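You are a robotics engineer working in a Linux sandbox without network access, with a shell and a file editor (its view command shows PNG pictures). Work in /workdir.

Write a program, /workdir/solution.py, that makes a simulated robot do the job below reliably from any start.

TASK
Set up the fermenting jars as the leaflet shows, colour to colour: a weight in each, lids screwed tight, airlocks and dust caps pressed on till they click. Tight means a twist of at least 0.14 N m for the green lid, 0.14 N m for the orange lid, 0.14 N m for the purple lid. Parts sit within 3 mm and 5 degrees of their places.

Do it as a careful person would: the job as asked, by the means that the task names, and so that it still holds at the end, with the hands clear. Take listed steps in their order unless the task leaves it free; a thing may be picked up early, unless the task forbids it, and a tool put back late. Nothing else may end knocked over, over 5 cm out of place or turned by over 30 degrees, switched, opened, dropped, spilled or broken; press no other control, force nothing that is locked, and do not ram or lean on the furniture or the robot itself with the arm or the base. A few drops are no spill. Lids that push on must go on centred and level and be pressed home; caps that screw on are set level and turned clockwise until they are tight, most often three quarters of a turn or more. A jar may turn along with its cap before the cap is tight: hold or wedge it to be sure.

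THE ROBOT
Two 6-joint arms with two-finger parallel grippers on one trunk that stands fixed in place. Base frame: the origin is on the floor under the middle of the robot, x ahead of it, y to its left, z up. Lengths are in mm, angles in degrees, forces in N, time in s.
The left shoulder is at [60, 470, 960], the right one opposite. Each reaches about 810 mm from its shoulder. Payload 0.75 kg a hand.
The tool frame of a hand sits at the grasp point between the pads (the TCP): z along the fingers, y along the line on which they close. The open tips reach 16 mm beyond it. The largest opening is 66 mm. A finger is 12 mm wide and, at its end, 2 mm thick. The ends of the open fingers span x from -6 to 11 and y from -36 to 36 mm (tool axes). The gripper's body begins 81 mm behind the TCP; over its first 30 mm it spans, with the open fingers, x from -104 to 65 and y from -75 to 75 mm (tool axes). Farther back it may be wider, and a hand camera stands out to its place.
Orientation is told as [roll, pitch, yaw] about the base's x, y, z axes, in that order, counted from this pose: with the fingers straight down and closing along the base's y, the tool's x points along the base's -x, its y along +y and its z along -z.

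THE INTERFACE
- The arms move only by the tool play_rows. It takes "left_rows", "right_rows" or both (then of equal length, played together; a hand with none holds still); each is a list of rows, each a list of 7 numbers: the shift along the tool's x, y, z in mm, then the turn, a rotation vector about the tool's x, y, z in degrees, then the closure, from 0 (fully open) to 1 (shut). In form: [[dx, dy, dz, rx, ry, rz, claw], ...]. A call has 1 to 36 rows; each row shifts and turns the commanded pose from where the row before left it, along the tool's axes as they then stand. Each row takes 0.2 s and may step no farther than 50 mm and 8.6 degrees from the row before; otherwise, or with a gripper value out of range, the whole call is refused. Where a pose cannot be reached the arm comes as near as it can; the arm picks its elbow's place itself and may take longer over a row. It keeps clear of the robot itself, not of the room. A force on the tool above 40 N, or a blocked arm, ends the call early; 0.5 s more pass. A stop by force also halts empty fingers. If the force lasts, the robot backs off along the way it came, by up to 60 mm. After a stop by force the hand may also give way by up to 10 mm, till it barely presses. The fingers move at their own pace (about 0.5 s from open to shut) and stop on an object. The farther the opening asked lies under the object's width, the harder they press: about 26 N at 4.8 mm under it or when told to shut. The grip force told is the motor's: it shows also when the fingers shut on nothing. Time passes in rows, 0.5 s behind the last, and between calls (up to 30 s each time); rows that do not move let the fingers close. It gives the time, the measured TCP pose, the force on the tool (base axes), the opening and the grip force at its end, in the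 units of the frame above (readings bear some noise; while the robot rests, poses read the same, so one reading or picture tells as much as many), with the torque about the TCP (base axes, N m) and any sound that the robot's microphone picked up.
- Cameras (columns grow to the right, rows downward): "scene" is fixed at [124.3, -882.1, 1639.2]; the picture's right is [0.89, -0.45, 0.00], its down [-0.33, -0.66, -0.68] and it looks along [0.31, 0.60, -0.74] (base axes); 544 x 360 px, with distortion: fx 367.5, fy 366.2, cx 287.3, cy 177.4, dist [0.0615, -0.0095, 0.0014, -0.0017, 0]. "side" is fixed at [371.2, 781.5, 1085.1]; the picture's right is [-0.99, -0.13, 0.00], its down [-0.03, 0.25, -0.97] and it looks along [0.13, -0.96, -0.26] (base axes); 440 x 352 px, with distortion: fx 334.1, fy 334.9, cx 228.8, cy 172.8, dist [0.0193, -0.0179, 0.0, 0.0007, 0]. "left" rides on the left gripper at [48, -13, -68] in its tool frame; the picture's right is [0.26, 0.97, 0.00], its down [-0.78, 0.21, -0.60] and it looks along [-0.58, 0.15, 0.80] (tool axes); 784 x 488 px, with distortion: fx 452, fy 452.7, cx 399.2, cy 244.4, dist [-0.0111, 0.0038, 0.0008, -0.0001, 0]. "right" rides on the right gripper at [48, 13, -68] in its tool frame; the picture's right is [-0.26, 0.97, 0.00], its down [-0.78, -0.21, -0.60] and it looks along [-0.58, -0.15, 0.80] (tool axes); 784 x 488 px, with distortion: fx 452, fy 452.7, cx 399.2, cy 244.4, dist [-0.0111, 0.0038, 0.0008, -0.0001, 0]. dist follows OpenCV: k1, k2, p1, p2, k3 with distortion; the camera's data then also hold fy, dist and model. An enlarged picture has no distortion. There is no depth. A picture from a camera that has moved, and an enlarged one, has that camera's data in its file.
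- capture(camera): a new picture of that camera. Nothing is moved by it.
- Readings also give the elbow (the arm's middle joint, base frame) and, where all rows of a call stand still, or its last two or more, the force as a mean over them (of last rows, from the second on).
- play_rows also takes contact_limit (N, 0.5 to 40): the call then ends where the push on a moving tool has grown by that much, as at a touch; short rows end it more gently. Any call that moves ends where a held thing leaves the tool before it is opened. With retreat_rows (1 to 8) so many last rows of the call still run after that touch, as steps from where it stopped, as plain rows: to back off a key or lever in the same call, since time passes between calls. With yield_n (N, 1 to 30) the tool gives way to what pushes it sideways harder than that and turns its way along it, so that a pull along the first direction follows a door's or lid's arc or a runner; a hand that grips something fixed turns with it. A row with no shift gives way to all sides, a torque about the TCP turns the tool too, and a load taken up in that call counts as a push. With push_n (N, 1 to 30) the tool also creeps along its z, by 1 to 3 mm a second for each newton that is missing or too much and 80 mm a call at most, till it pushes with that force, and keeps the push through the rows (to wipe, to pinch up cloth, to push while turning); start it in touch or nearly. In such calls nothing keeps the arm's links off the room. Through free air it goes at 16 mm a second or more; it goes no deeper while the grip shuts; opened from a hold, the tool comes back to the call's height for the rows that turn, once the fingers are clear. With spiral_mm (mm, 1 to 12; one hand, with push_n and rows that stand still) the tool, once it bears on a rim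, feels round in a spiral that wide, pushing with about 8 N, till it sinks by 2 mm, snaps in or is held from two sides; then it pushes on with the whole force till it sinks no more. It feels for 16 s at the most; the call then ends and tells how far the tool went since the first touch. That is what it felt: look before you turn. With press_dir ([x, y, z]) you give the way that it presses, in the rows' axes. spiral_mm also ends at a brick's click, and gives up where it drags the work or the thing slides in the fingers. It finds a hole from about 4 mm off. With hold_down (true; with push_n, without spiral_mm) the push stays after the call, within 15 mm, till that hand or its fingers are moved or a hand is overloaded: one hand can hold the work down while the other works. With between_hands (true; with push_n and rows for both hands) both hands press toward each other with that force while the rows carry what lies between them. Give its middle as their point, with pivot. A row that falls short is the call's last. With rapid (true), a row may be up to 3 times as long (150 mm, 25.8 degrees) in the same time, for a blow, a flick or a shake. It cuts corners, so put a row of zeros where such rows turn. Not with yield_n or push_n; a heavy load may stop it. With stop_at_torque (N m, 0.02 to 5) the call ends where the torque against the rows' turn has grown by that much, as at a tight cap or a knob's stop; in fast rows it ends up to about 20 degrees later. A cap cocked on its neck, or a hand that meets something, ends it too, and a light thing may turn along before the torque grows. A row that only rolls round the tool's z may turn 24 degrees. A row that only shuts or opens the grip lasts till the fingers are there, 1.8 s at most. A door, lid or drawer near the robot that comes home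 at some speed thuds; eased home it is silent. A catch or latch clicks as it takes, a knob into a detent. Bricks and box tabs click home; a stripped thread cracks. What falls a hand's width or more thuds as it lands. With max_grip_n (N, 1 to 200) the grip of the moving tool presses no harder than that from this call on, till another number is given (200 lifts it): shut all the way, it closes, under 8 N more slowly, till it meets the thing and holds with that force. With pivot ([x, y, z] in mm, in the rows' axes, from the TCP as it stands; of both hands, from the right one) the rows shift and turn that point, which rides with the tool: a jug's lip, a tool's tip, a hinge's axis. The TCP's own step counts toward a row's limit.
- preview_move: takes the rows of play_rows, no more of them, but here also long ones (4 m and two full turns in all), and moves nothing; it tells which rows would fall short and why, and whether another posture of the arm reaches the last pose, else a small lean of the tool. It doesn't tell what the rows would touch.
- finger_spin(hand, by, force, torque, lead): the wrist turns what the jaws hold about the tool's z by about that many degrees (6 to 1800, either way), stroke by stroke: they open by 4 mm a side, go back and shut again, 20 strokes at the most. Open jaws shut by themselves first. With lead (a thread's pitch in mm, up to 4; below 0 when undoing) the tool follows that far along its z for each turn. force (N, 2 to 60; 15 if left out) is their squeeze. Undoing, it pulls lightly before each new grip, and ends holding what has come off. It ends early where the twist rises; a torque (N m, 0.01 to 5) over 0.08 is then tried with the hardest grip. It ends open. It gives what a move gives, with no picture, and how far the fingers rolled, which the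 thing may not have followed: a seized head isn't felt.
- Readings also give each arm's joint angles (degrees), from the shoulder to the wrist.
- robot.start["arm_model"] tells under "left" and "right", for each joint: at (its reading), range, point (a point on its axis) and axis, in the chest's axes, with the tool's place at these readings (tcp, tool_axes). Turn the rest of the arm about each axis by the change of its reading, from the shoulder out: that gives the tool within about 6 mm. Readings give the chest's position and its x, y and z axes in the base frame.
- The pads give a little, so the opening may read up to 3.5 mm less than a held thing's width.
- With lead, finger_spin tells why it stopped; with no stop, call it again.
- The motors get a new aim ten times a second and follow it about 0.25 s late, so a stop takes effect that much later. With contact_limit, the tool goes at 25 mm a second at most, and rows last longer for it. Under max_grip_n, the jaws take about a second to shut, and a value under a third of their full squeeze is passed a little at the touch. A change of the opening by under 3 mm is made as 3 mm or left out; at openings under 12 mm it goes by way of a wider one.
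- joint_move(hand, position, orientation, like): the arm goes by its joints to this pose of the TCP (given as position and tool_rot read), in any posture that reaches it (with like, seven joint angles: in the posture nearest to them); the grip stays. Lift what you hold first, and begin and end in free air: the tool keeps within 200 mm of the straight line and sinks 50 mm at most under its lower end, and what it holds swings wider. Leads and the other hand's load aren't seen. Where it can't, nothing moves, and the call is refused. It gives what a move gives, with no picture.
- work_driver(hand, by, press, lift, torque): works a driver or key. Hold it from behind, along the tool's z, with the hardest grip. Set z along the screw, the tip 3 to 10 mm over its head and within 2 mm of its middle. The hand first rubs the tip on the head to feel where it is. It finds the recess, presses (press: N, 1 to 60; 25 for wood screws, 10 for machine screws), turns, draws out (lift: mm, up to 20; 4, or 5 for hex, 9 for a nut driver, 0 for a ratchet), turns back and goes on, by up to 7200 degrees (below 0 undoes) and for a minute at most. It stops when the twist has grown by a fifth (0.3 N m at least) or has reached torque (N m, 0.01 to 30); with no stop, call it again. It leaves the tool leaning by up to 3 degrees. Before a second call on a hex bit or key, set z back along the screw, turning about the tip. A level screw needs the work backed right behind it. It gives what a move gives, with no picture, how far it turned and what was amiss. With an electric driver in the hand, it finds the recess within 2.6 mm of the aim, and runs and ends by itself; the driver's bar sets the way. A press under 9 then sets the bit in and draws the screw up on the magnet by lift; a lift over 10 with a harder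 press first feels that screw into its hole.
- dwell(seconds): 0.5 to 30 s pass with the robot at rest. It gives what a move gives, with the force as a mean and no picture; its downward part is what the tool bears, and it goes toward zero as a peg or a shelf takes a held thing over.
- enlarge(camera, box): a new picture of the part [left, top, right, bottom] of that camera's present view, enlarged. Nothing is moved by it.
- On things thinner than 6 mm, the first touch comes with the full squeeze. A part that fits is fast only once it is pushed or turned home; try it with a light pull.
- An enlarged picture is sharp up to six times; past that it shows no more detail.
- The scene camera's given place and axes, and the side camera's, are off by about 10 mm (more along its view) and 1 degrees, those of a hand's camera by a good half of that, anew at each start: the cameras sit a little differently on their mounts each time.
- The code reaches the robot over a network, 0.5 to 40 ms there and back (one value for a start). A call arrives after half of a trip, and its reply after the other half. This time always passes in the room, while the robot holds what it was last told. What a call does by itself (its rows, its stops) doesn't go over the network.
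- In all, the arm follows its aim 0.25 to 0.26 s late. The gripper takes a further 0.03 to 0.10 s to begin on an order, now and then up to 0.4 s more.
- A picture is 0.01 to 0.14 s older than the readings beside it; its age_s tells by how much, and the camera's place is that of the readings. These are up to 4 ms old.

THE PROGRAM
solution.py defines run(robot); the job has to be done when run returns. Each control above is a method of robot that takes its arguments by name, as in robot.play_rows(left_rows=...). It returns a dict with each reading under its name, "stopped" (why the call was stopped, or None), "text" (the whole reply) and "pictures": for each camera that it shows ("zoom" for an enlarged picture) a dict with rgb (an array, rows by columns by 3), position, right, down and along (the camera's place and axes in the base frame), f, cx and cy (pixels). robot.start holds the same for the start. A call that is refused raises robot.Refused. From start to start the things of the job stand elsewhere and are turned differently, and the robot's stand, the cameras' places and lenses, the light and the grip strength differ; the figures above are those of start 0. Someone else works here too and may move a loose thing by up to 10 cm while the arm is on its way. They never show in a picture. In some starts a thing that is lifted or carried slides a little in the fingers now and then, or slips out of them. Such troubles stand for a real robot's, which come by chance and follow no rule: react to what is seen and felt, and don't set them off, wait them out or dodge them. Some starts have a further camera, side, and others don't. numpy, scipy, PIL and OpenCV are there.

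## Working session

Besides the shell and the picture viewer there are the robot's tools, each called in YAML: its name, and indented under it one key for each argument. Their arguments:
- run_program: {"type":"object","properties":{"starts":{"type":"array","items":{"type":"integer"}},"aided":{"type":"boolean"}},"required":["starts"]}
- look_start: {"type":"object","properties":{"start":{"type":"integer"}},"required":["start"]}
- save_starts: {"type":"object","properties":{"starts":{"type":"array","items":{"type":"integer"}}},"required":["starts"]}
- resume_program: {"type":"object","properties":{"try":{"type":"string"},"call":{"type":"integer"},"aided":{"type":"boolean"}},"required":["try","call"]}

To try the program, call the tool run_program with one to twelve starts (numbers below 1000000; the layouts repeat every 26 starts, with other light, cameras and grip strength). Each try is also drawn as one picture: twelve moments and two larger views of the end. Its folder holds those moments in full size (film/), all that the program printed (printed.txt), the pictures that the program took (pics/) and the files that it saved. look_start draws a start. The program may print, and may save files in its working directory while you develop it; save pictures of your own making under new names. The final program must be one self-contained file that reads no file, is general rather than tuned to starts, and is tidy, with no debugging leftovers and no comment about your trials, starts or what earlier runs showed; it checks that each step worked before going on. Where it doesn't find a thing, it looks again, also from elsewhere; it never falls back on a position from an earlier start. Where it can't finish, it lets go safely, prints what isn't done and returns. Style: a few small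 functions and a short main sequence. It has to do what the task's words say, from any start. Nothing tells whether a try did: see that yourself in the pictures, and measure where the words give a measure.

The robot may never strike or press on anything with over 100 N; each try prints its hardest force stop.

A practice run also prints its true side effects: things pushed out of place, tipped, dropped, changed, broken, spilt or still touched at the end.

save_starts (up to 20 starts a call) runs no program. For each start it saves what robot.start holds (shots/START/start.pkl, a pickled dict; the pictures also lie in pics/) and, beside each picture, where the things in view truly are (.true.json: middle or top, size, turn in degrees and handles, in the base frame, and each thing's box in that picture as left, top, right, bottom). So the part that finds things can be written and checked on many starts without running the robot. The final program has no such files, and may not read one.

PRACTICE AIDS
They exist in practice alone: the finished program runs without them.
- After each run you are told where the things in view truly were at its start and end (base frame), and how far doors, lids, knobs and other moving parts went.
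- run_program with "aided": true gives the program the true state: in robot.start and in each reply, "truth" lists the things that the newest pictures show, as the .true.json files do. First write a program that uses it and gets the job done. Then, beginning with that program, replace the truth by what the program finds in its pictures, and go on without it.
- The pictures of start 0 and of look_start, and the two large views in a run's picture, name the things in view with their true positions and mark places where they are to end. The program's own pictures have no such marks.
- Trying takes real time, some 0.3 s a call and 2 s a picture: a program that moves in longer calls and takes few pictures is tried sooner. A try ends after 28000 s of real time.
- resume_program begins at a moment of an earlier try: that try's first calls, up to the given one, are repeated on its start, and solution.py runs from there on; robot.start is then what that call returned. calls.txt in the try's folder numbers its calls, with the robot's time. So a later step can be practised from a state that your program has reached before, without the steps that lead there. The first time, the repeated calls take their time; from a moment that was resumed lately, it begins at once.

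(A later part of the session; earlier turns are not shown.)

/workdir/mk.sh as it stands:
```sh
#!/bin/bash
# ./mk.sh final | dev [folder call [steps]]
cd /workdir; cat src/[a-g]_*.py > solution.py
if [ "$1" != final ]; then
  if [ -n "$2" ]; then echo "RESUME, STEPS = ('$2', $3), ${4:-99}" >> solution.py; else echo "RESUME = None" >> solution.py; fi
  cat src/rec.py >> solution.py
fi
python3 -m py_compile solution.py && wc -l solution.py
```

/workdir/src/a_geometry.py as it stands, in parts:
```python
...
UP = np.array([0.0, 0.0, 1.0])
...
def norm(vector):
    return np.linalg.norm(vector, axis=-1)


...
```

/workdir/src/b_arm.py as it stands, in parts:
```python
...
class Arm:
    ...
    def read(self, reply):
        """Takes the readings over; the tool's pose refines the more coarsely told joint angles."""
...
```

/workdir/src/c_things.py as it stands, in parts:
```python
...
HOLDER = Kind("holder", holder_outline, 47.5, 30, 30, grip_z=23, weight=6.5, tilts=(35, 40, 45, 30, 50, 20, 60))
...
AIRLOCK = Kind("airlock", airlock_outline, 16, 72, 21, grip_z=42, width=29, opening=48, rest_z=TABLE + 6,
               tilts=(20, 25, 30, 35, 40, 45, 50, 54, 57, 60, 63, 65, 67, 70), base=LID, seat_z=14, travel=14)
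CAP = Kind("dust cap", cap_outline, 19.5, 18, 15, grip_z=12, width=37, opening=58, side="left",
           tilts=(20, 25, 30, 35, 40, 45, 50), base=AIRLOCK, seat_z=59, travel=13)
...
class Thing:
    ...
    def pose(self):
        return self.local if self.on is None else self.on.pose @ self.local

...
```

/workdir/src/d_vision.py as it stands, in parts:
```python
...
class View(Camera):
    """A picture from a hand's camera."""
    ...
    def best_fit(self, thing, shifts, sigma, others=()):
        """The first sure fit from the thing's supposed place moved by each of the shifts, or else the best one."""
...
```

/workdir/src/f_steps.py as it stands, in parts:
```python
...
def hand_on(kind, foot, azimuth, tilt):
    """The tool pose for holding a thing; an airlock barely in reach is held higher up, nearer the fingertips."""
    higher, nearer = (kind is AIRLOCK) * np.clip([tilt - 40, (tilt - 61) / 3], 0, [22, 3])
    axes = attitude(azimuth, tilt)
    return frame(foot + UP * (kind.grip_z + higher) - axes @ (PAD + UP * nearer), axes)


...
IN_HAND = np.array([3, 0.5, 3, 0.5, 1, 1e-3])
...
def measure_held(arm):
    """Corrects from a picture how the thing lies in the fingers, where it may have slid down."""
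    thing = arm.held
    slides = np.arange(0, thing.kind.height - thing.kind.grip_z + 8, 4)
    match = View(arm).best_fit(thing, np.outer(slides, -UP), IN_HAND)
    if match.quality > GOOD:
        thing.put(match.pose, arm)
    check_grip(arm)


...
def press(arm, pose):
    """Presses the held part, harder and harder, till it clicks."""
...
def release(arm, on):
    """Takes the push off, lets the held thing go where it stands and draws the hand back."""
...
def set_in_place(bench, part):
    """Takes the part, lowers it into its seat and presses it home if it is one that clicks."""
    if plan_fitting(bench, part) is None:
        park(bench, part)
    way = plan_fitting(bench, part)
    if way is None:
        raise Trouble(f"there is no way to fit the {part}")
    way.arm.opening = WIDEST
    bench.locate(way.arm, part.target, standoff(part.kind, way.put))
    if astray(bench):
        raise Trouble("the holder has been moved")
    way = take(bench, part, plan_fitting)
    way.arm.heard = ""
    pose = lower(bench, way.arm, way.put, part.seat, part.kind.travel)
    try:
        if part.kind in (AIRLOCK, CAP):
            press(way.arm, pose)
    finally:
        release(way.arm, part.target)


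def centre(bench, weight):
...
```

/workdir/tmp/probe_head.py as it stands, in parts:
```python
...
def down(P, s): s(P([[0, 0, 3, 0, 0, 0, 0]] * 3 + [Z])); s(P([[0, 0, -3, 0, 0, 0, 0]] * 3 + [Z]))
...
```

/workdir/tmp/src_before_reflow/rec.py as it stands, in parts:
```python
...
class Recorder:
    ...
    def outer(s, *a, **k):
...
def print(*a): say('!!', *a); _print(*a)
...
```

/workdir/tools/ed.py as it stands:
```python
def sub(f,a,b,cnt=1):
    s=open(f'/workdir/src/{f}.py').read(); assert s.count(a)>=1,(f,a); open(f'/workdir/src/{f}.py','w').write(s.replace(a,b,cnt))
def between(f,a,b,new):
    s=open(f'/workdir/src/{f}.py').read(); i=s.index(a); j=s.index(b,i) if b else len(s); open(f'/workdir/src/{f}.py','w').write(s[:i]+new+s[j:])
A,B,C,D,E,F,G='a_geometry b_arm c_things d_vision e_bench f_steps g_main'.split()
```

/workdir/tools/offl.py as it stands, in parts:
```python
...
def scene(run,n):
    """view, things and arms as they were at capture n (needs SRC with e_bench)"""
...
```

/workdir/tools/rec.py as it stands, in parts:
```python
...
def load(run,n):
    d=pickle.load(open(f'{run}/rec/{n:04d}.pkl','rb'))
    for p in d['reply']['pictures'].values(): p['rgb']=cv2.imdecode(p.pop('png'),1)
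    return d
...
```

```bash
cd /workdir && cat src/b_arm.py
```

```text
# ---------------------------------------------------------------- arms

LINKS = [(0, 0, 0), (0, 0, 0), (59.55, 0, 300), (0, 0, 200), (0, 0, 100), (0, 0, 104.7)]
JOINT_RANGE = np.array([(-170, -100, 12, -145, 9, -170), (170, 70, 172, 145, 121, 170)])   # as far as it is used
STIFFNESS = np.radians([43, 238, 227, 78, 80, 10.4])     # N m per degree
FRICTION = np.array([28, 20, 19, 8, 5, 33]) / 100        # degrees by which a moving joint trails
GEAR_LOSS = 0.45                                         # and what it trails more for each degree that it is bent
JOINT_STEP = np.array([3.5, 4, 5, 7, 6, 8])              # degrees per row
WRIST = 199.7                                            # from the wrist's middle to the TCP
WIDEST = 66.0
FINGER = np.array([[(x, y, z) for x in xs for y in ys] for z, xs, ys in   # cross-sections, y from the pad outward
                   [(16, (-2.4, 7.4), (0, 2.1)), (-14, (-13, 13.6), (3, 15)), (-28, (-18, 19), (4, 19)),
                    (-42, (-24, 29), (5, 27)), (-55, (-27, 29), (5, 28))]])


class Arm:
    """One arm, commanded in joint angles so that sag, friction and pushes can be allowed for."""

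    def __init__(self, robot, side):
        self.robot, self.side = robot, side
        self.sign = sign = -1 if side == "left" else 1
        self.shoulder = frame([60, -470 * sign, 960])
        self.axes = np.array([(0, 0, sign), (0, 1, 0), (0, 1, 0)] + [(0, 0, sign), (0, 1, 0), (0, 0, sign)], float)
        camera_axes = [[-0.256 * sign, 0.9667, 0], [-0.7757, -0.2055 * sign, -0.5967],
                       [-0.5768, -0.1527 * sign, 0.8024]]
        self.mount = frame([47.55, 12.46 * sign, -68.07], Rotation.from_matrix(camera_axes).as_matrix().T)
        self.optics = robot.start["pictures"][side]
        self.errors = np.zeros(18)   # of the joints' zeros, the shoulder's pose and the camera's mount
        self.opening, self.load, self.heard = WIDEST, 0.0, ""
        self.held = None             # the thing in the fingers
        self.took = None             # the tool pose at which that was taken
        self.read(robot.start)
        self.command = self.q

    def chain(self, q):
        poses = [np.eye(4)]
        for link, axis, angle in zip(LINKS, self.axes, q):
            poses.append(poses[-1] @ frame(link, rot(axis * angle)))
        return poses[1:] + [poses[-1] @ frame([0, 0, 95])]

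    def jacobian(self, q):
        chain = self.chain(q)
        axes = np.array([pose[:3, :3] @ axis for pose, axis in zip(chain, self.axes)])
        levers = np.array([chain[-1][:3, 3] - pose[:3, 3] for pose in chain[:-1]]) / 1000
        return np.hstack([np.cross(axes, levers), axes]).T

    def tool(self, q, errors=None):
        """Where the tool truly is at these joint readings."""
        errors = self.errors if errors is None else errors
        return nudged(self.shoulder, errors[6:12]) @ self.chain(q + errors[:6])[-1]

    def lens(self, errors=None):
        """The hand camera's pose in the tool frame."""
        return nudged(np.eye(4), (self.errors if errors is None else errors)[12:]) @ self.mount

    @property
    def pose(self):
        return self.tool(self.q)

    def bearing(self, point):
        return azimuth_of(point[:2] - self.shoulder[:2, 3])

    def joints(self, pose, near=None, reach=603):
        """The joint readings at this tool pose, or None where the arm can't take it."""
        pose = inv(nudged(self.shoulder, self.errors[6:12])) @ pose
        wrist = pose[:3, 3] - WRIST * pose[:3, 2]
        upper, fore, crank = 305.85, 300.0, 11.227
        if not 170 < norm(wrist) < reach:
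            return None
        bend = np.arccos((wrist @ wrist - upper ** 2 - fore ** 2) / (2 * upper * fore))
        swing = azimuth_of(wrist)
        pitch = np.degrees(np.arctan2(norm(wrist[:2]), wrist[2])
                           - np.arctan2(fore * np.sin(bend), upper + fore * np.cos(bend)))
        hand = (rot(UP * swing) @ rot([0, pitch + np.degrees(bend), 0])).T @ pose[:3, :3]
        wrist_angles = np.degrees([self.sign * np.arctan2(hand[1, 2], hand[0, 2]),
                                   np.arccos(np.clip(hand[2, 2], -1, 1)),
                                   self.sign * np.arctan2(hand[2, 1], -hand[2, 0])])
        q = np.r_[self.sign * swing, pitch - crank, np.degrees(bend) + crank, wrist_angles] - self.errors[:6]
        if near is not None:
            q[5] = near[5] + (q[5] - near[5] + 180) % 360 - 180
        return q if (q > JOINT_RANGE[0]).all() and (q < JOINT_RANGE[1]).all() else None

    def read(self, reply):
        """Takes the readings over; the tool's pose refines the more coarsely told joint angles."""
        side = self.side
        q = np.delete(reply[side + "_joint angles"], 2)
        axes = Rotation.from_euler("xyz", reply[side + "_tool_rot"], degrees=True).as_matrix() @ FINGERS_DOWN
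        rest = difference(frame(reply[side + "_position"], axes), self.shoulder @ self.chain(q)[-1])
        slopes = self.jacobian(q) * np.repeat([np.radians(1000), 1], 3)[:, None]
        self.q = q + np.linalg.solve(slopes.T @ slopes + np.eye(6), slopes.T @ rest)
        self.gap, self.twist = reply[side + "_finger_gap"], reply[side + "_moment"][2]
        self.heard += str(reply.get("heard") or "")

    def sag(self, q):
        """Degrees by which the arm's own weight bends each joint."""
        chain = self.chain(q)
        at = [pose[:3, 3] for pose in chain]
        weights = [(2, 0.2 * at[1] + 0.8 * at[2], 6.4), (3, (at[2] + at[3]) / 2, 1.5), (4, (at[3] + at[4]) / 2, 1.9),
                   (6, apply(chain[-1], np.array([-10, 0, -105])), 5.3)]
        levers = [sum((centre - at[joint]) * weight for link, centre, weight in weights if link > joint)
                  for joint in range(6)]
        axes = [pose[:3, :3] @ axis for pose, axis in zip(chain, self.axes)]
        return (np.cross(levers, UP) * axes).sum(1) / 1000 / STIFFNESS

    def aim(self, q, heading, force):
        """The command that brings the joints to q, moving the way of heading's signs, with the tool exerting force."""
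        bend = self.sag(q) + self.jacobian(q)[:3].T @ (np.array(force, float) + UP * self.load) / STIFFNESS
        return q + bend + np.sign(heading) * (FRICTION + GEAR_LOSS * np.abs(bend))

    def call(self, control, **arguments):
        """Runs one of the robot's controls; raises Trouble where that is refused or ends early."""
        try:
            reply = control(**arguments)
        except self.robot.Refused as refusal:
            raise Trouble(f"a move of the {self.side} arm was refused: {refusal}") from None
        self.read(reply)
        if reply["stopped"] or "approached as far" in reply["text"]:
            self.command = self.q + self.sag(self.q)
            raise Trouble(f"the {self.side} arm was stopped: {reply['stopped'] or 'out of reach'}")

    def jump(self, q):
        """A move by the joints through free air, after which the command is known exactly."""
        command = self.aim(q, np.round(q - self.q), (0, 0, 0))
        pose = self.shoulder @ self.chain(command)[-1]
        angles = Rotation.from_matrix(pose[:3, :3] @ FINGERS_DOWN).as_euler("xyz", degrees=True)
        self.call(self.robot.joint_move, hand=self.side, position=pose[:3, 3].tolist(), orientation=angles.tolist(),
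                  like=np.insert(command, 2, 0).tolist())
        self.command = command

    def play(self, commands):
        """Plays the joint commands as rows."""
        poses = [self.chain(q)[-1] for q in [self.command, *commands]]
        rows = [[*difference(inv(a) @ b, np.eye(4)).tolist(), 1 - self.opening / WIDEST]
                for a, b in zip(poses, poses[1:])]
        for first in range(0, len(rows), 36):
            self.call(self.robot.play_rows, **{self.side + "_rows": rows[first:first + 36]})
            self.command = commands[:first + 36][-1]

    def follow(self, path, force=(0, 0, 0), rest=2):
        """Moves through the joint angles of the path, about one a row."""
        commands, reached, heading = [self.command], self.q, np.zeros(6)
        for q in path:
            moves = np.abs(q - reached) > 0.08
            heading, reached = np.where(moves, q - reached, heading), np.where(moves, q, reached)
            last, command = commands[-1], self.aim(q, heading, force)
            step = difference(self.chain(command)[-1], self.chain(last)[-1])
            parts = int(max(norm(step[:3]) / 45, norm(step[3:]) / 8.2, np.abs(command - last).max() / 8)) + 1
            commands += list(np.linspace(last, command, parts + 1)[1:])
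        self.play(commands[1:] + [commands[-1]] * rest)

    def line(self, start, goal, step=25):
        """The eased straight path from the joint angles start to the pose goal, or None."""
        begin = self.tool(start)
        way = difference(goal, begin)
        count = int(max(norm(way[:3]) / step, norm(way[3:]) / min(6, step / 3))) + 1
        path = [start]
        for part in eased(count):
            path.append(self.joints(nudged(begin, way * part), path[-1], reach=605.5))
            if path[-1] is None or np.abs(path[-1] - path[-2]).max() > 25:
                return None
        return path[1:]

    def ascent(self, start, height):
        """The path from the joint angles start up to a height, drawn in where the reach ends; or None."""
        begin, path = self.tool(start), [start]
        rise = max(0, height - begin[2, 3])
        for part in eased(int(np.ceil(rise / 25))):
            pose = shifted(begin, UP * rise * part)
            wrist = (backed(pose, WRIST) - nudged(self.shoulder, self.errors[6:12]))[:3, 3]
            inward = min(0, np.sqrt(599 ** 2 - wrist[2] ** 2) / norm(wrist[:2]) - 1) * wrist * (1, 1, 0)
            path.append(self.joints(shifted(pose, inward), path[-1]))
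            if path[-1] is None:
                return None
        return path

    def move(self, goal, step=25, force=(0, 0, 0)):
        path = self.line(self.q, goal, step)
        if path is None:
            raise Trouble(f"the {self.side} arm can't take a straight way")
        self.follow(path, force)

    def rise(self, by):
        self.follow(self.ascent(self.q, self.pose[2, 3] + by) or [self.q])

    def settle(self, goal, axes=np.eye(3)[:2], within=1.2):
        """Corrects a miss of the goal along these axes."""
        for _ in range(3):
            if norm(axes @ (self.pose - goal)[:3, 3]) > within:
                self.move(goal)

    def grip(self, opening):
        self.opening = opening
        self.play([self.command] * 3)

    def wring(self, torque, degrees=10):
        """Rolls the shut hand slowly clockwise; tells whether the twist, net of friction, reached the torque."""
        reply = self.robot.play_rows(**{self.side + "_rows": [[0, 0, 0, 0, 0, 1, 1]] * degrees}, stop_at_torque=torque)
        self.read(reply)
        self.command = self.command + (0, 0, 0, 0, 0, degrees * self.sign)
        if reply["stopped"]:
            self.jump(self.q)
        return "torque" in (reply["stopped"] or "")


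def eased(count):
    """Fractions of a way that start and end gently."""
    if count < 3:
        return np.arange(1, count + 1) / count
    return (1 - np.cos(np.linspace(0, np.pi, int(count * 1.4) + 1)[1:])) / 2


def swing(start, goal):
    """The eased path that is straight in the joints."""
    return [start + (goal - start) * part for part in eased(int(np.max(np.abs(goal - start) / JOINT_STEP)) + 1)]
```

```bash
cd /workdir && cat tools/rec.py | head -30; cat > tmp/held.py <<'EOF'
exec(open('/workdir/tools/offl.py').read())
from collections import Counter
part=int(sys.argv[1]); R=[]
runs=[r for r in sorted(glob.glob('/workdir/runs/02[5-8]_*')+glob.glob('/workdir/runs/03[12]_*')) if os.path.exists(r+'/rec')][part::2]
def new(v,thing,arm):
    along=np.cross(arm.pose[:3,1],UP)
    slides=product(np.arange(0, thing.kind.height - thing.kind.grip_z + 8, 4),(0,-5,5))
    return v.best_fit(thing,[along*aside-UP*down for down,aside in slides],IN_HAND)
t0=time.time()
for run in runs:
    for f in sorted(glob.glob(run+'/rec/0*.pkl')):
        if os.path.getsize(f)<100000: continue
        n=int(os.path.basename(f)[:4])
        if n==0: continue
        c=load(run,n)
        if c['name']!='capture' or 'state' not in c: continue
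        if c['state']['arms'][c['args']['camera']=='right']['held'] is None: continue
        try: b,arm,v=scene(run,n)
        except Exception as e: print('err',run,n,e); continue
        t=arm.held
        if t.kind is HOLDER or t.fallen: continue
        o=v.best_fit(t,np.outer(np.arange(0, t.kind.height - t.kind.grip_z + 8, 4),-UP),IN_HAND)
        m=o if o is not None and o.quality>0.9 and norm(o.pose[:3,3]-t.at)<3 else new(v,t,arm)
        al=np.cross(arm.pose[:3,1],UP); ax=np.array([al,arm.pose[:3,1],UP])
        R.append((os.path.basename(run),n,t.kind.name,t.colour,o.quality,ax@(o.pose[:3,3]-t.at),m.quality,ax@(m.pose[:3,3]-t.at)))
    print(run,len(R),round(time.time()-t0),flush=True)
    pickle.dump(R,open(f'/workdir/tmp/held{part}.pkl','wb'))
EOF
(OMP_NUM_THREADS=1 timeout 560 python3 tmp/held.py 0 > tmp/held0.txt 2>&1 & OMP_NUM_THREADS=1 timeout 560 python3 tmp/held.py 1 > tmp/held1.txt 2>&1; wait); tail -n 3 tmp/held0.txt tmp/held1.txt
```

```text
import pickle,glob,cv2,numpy as np
def load(run,n):
    d=pickle.load(open(f'{run}/rec/{n:04d}.pkl','rb'))
    for p in d['reply']['pictures'].values(): p['rgb']=cv2.imdecode(p.pop('png'),1)
    return d
def calls(run): return [load(run,n) for n in range(len(glob.glob(run+'/rec/0*.pkl')))]
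def save(ims,cols=2,scale=1):
    ims=[cv2.resize(i,None,fx=scale,fy=scale,interpolation=cv2.INTER_AREA) if scale!=1 else i for i in ims]
    while len(ims)%cols: ims.append(ims[0]*0)
    cv2.imwrite('/workdir/tmp/s.png',np.vstack([np.hstack(ims[i:i+cols]) for i in range(0,len(ims),cols)])[:,:,::-1])
==> tmp/held0.txt <==
/workdir/runs/032_start178 599 229
/workdir/runs/032_start180 618 237
/workdir/runs/032_start182 636 243

==> tmp/held1.txt <==
/workdir/runs/032_start179 555 227
/workdir/runs/032_start181 576 234
/workdir/runs/032_start183 595 242
```

```bash
cd /workdir && cat > tmp/held_s.py <<'EOF'
import pickle,numpy as np
np.set_printoptions(precision=1,suppress=True,linewidth=200)
R=sum((pickle.load(open(f'/workdir/tmp/held{p}.pkl','rb')) for p in (0,1)),[])
for k in ('jar','weight','lid','airlock','dust cap'):
    S=[r for r in R if r[2]==k]; ok=[r for r in S if r[4]>.7]; D=np.array([r[5] for r in ok])
    print(k,len(S),'old miss',len(S)-len(ok),'new miss',sum(r[6]<=.7 for r in S),'mean',D.mean(0),'sd',D.std(0),'min',D.min(0),'max',D.max(0))
for r in R:
    if r[4]<=.7 or r[6]<=.7 or np.linalg.norm(r[5]-r[7])>0.7 or abs(r[5][0])>3.5: print(*r[:4],round(r[4],2),r[5],round(r[6],2),r[7])
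EOF
python3 tmp/held_s.py
```

```text
jar 212 old miss 5 new miss 4 mean [ 0.7  0.1 -0.4] sd [0.8 0.4 2.1] min [ -3.6  -1.  -29.2] max [4.5 1.5 0.8]
weight 312 old miss 6 new miss 4 mean [ 0.4 -0.1 -0.6] sd [0.6 0.2 1.1] min [ -1.1  -0.6 -10.4] max [3.1 0.4 5.3]
lid 226 old miss 0 new miss 0 mean [ 0.3 -0.   0. ] sd [0.7 0.2 0.6] min [-1.7 -0.6 -5.4] max [2.8 0.5 2.8]
airlock 200 old miss 13 new miss 7 mean [ 0.7 -0.  -0.2] sd [1.1 0.3 0.8] min [-3.8 -0.9 -4.6] max [3.1 0.7 2.5]
dust cap 281 old miss 0 new miss 0 mean [ 0.7 -0.   0.1] sd [0.7 0.1 0.5] min [-1.2 -0.4 -2.5] max [3.8 0.4 2.9]
025_start78 496 airlock green 0.74 [ 0.2 -0.3  0.2] 0.93 [-0.7 -0.2  0.6]
025_start88 196 weight white 0.6 [ 0.2 -0.2  0.6] 0.6 [ 0.2 -0.2  0.6]
026_start104 493 airlock green 0.0 [0. 0. 0.] 0.0 [0. 0. 0.]
026_start104 543 airlock purple 0.7 [0.5 0.2 0. ] 0.7 [0.5 0.2 0. ]
026_start110 537 airlock green 0.0 [0. 0. 0.] 0.0 [0. 0. 0.]
026_start114 581 airlock purple 0.0 [0. 0. 0.] 0.88 [ 0.6  0.1 -0.1]
026_start117 557 airlock purple 0.73 [ 2.2 -0.4 -0.8] 0.83 [ 0.9 -0.1  0.6]
027_start137 78 weight white 0.83 [ 0.1 -0.3 -0.4] 0.97 [ 0.7 -0.3 -1.3]
027_start137 576 airlock green 0.7 [ 1.2 -0.2 -0.5] 0.97 [-0.8  0.1  0.6]
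027_start143 218 jar purple 0.35 [ -2.2   0.2 -31.3] 0.35 [ -2.2   0.2 -31.3]
028_start138 472 airlock green 0.0 [0. 0. 0.] 1.0 [ 2.1 -0.3 -0.7]
031_start162 220 jar orange 0.5 [  5.    0.5 -10. ] 0.57 [ 4.5  0.7 -9.2]
031_start162 526 airlock green 0.0 [0. 0. 0.] 0.0 [0. 0. 0.]
031_start168 63 weight white 0.64 [ 0.3 -0.2 -3.7] 0.64 [ 0.3 -0.2 -3.7]
031_start168 513 airlock green 0.78 [-0.1 -0.4 -0.1] 0.91 [-1.1 -0.2  0.5]
031_start170 181 jar green 0.56 [ 3.6  0.4 -0.6] 0.9 [ 2.   0.5 -3.2]
032_start172 212 jar orange 0.69 [ 1.3  0.4 -0.8] 0.69 [ 1.3  0.4 -0.8]
032_start182 568 airlock green 0.0 [0. 0. 0.] 0.0 [0. 0. 0.]
025_start96 95 weight white 0.67 [ 2.  -0.2 -0.5] 0.67 [ 2.  -0.2 -0.5]
026_start113 594 airlock purple 0.86 [ 1.2  0.1 -0.4] 1.0 [0.1 0.5 0.3]
026_start116 63 weight white 0.68 [ 1.2 -0.2 -1.1] 0.68 [ 1.2 -0.2 -1.1]
026_start116 468 airlock green 0.0 [0. 0. 0.] 0.0 [0. 0. 0.]
027_start139 64 weight white 0.66 [ 0.7 -0.2  0.9] 0.79 [ 2.5 -0.2 -0.8]
027_start149 530 airlock green 0.0 [0. 0. 0.] 0.0 [0. 0. 0.]
027_start149 577 airlock purple 0.0 [0. 0. 0.] 1.0 [ 5.2 -0.4 -0.6]
028_start148 346 weight white 0.62 [-0.9  0.3 -4.1] 1.0 [ 1.1 -0.2 -6.5]
031_start165 523 airlock purple 0.81 [ 0.7  0.4 -0.5] 0.95 [ 0.   0.6 -0.2]
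031_start171 167 jar purple 0.96 [4.5 0.2 0.8] 0.96 [4.5 0.2 0.8]
032_start173 571 airlock purple 0.69 [-1.5  0.2 -4.1] 0.9 [-4.1  0.6 -2.3]
032_start175 200 jar green 0.39 [ 2.  -0.2 -5.2] 0.39 [ 2.  -0.2 -5.2]
032_start175 523 airlock green 1.0 [-3.8 -0.4  1.8] 1.0 [-3.8 -0.4  1.8]
032_start179 557 dust cap orange 0.93 [ 3.8 -0.2 -1. ] 0.93 [ 3.8 -0.2 -1. ]
032_start181 230 jar green 0.95 [ -3.6  -0.6 -29.2] 0.9 [ -4.2  -0.8 -29. ]
032_start183 574 airlock green 0.7 [ 1.4  0.3 -0.9] 0.8 [ 1.3  0.3 -0.8]
```

```bash
cd /workdir && cp -r src bak/src_043 && python3 - <<'EOF'
import sys; sys.path.insert(0,'tools')
from ed import *
sub(F,'''    higher, nearer = (kind is AIRLOCK) * np.clip([tilt - 40, (tilt - 61) / 3], 0, [22, 3])
''','''    higher, nearer = (kind is AIRLOCK) * np.clip([(tilt - 47) / 1.3, (tilt - 61) / 3], 0, [10, 3])
''')
sub(F,'''    """Corrects from a picture how the thing lies in the fingers, where it may have slid down."""
    thing = arm.held
    slides = np.arange(0, thing.kind.height - thing.kind.grip_z + 8, 4)
    match = View(arm).best_fit(thing, np.outer(slides, -UP), IN_HAND)
''','''    """Corrects from a picture how the thing lies in the fingers, where it may have slid down or along."""
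    thing, along = arm.held, np.cross(arm.pose[:3, 1], UP)
    slides = product(np.arange(0, thing.kind.height - thing.kind.grip_z + 8, 4), (0, -5, 5))
    match = View(arm).best_fit(thing, [along * aside - UP * down for down, aside in slides], IN_HAND)
''')
sub(F,'''    try:
        if part.kind in (AIRLOCK, CAP):
            press(way.arm, pose)
    finally:
        release(way.arm, part.target)
''','''    if part.kind in (AIRLOCK, CAP):
        press(way.arm, pose)
    release(way.arm, part.target)
''')
EOF
cat tools/simall.sh; timeout 570 bash tools/simall.sh 2>&1 | tail -30
```

```text
cd /workdir; (python3 tools/sim.py $(seq 0 12) > tmp/a.txt 2>&1 &  python3 tools/sim.py $(seq 13 25) > tmp/b.txt 2>&1; wait); cat tmp/a.txt tmp/b.txt
0 ok 20s {'calls': 332, 'rows': 2694, 'pics': 72} ['park ww 42', 'park pd 21', 'park od 100', 'holder w16 right']
1 ok 16s {'calls': 352, 'rows': 2761, 'pics': 76} ['park ww 21', 'park ww 20', 'park ww 34', 'park pl 28', 'holder w16 right', 'weight for the green jar by left']
2 ok 20s {'calls': 331, 'rows': 2699, 'pics': 72} ['park pd 69', 'park od 48', 'holder w16 right']
3 ok 17s {'calls': 343, 'rows': 2736, 'pics': 74} ['park ww 24', 'park ww 32', 'park od 54', 'holder w16 right']
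4 ok 16s {'calls': 345, 'rows': 2710, 'pics': 75} ['park ww 125', 'park pl 36', 'park od 67', 'holder w16 right']
5 ok 20s {'calls': 326, 'rows': 2637, 'pics': 72} ['park ww 37', 'park od 108', 'holder w16 right']
6 ok 21s {'calls': 345, 'rows': 2777, 'pics': 72} ['park pl 42', 'park pd 38', 'park od 115', 'holder w33 right']
7 ok 22s {'calls': 337, 'rows': 2804, 'pics': 75} ['park ww 31', 'park ww 40', 'park od 110', 'holder w16 right']
8 ok 21s {'calls': 333, 'rows': 2736, 'pics': 72} ['park ww 63', 'park pl 36', 'park od 176', 'holder w16 right', 'weight for the green jar by left']
9 ok 20s {'calls': 315, 'rows': 2706, 'pics': 70} ['park pl 60', 'holder w16 right', 'weight for the green jar by left']
10 ok 22s {'calls': 311, 'rows': 2632, 'pics': 69} ['park ww 44', 'holder w16 right', 'weight for the green jar by left']
11 ok 24s {'calls': 348, 'rows': 2776, 'pics': 74} ['park ww 93', 'park pd 55', 'park od 90', 'holder w16 right']
12 ok 20s {'calls': 306, 'rows': 2516, 'pics': 69} ['park ww 133', 'holder w16 right', 'weight for the green jar by left']
13 ok 19s {'calls': 340, 'rows': 2676, 'pics': 73} ['park ww 30', 'park pl 37', 'park od 86', 'holder w16 right']
14 ok 17s {'calls': 317, 'rows': 2543, 'pics': 71} ['park ww 25', 'park pl 72', 'holder w33 right', 'weight for the green jar by left']
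15 ok 22s {'calls': 343, 'rows': 2839, 'pics': 74} ['park ww 40', 'park od 57', 'park gd 36', 'holder w16 right']
16 ok 23s {'calls': 360, 'rows': 2912, 'pics': 77} ['park ww 21', 'park ww 17', 'park pd 72', 'park od 24', 'holder w33 right']
17 ok 17s {'calls': 346, 'rows': 2747, 'pics': 74} ['park ww 17', 'park pd 25', 'park gd 16', 'holder w16 right']
18 ok 16s {'calls': 344, 'rows': 2757, 'pics': 74} ['park ww 15', 'park ww 42', 'park pl 77', 'holder w16 right', 'weight for the green jar by left']
19 ok 22s {'calls': 328, 'rows': 2685, 'pics': 73} ['park ww 85', 'park od 32', 'holder w16 right']
20 ok 17s {'calls': 337, 'rows': 2703, 'pics': 73} ['park ww 38', 'park ww 17', 'park pl 96', 'holder w16 right', 'weight for the green jar by left']
21 ok 21s {'calls': 328, 'rows': 2738, 'pics': 73} ['park pd 50', 'park od 133', 'holder w16 right']
22 ok 23s {'calls': 343, 'rows': 2767, 'pics': 74} ['park ww 12', 'park pd 12', 'park od 127', 'holder w16 right']
23 ok 21s {'calls': 331, 'rows': 2681, 'pics': 72} ['park ww 66', 'park pl 123', 'holder w16 right']
24 ok 26s {'calls': 345, 'rows': 2725, 'pics': 75} ['park ww 21', 'park ww 31', 'park pd 152', 'park od 28', 'holder w16 right']
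25 ok 24s {'calls': 364, 'rows': 2832, 'pics': 78} ['park ww 19', 'park ww 20', 'park ww 30', 'park od 32', 'park gd 18', 'holder w16 right']
```

```bash
cd /workdir && ./mk.sh final && cp solution.py bak/final_044.py && python3 -c "import ast;ast.parse(open('solution.py').read())" && awk 'length>120' solution.py | wc -l && wc -l solution.py
```

```text
1644 solution.py
0
1644 solution.py
```

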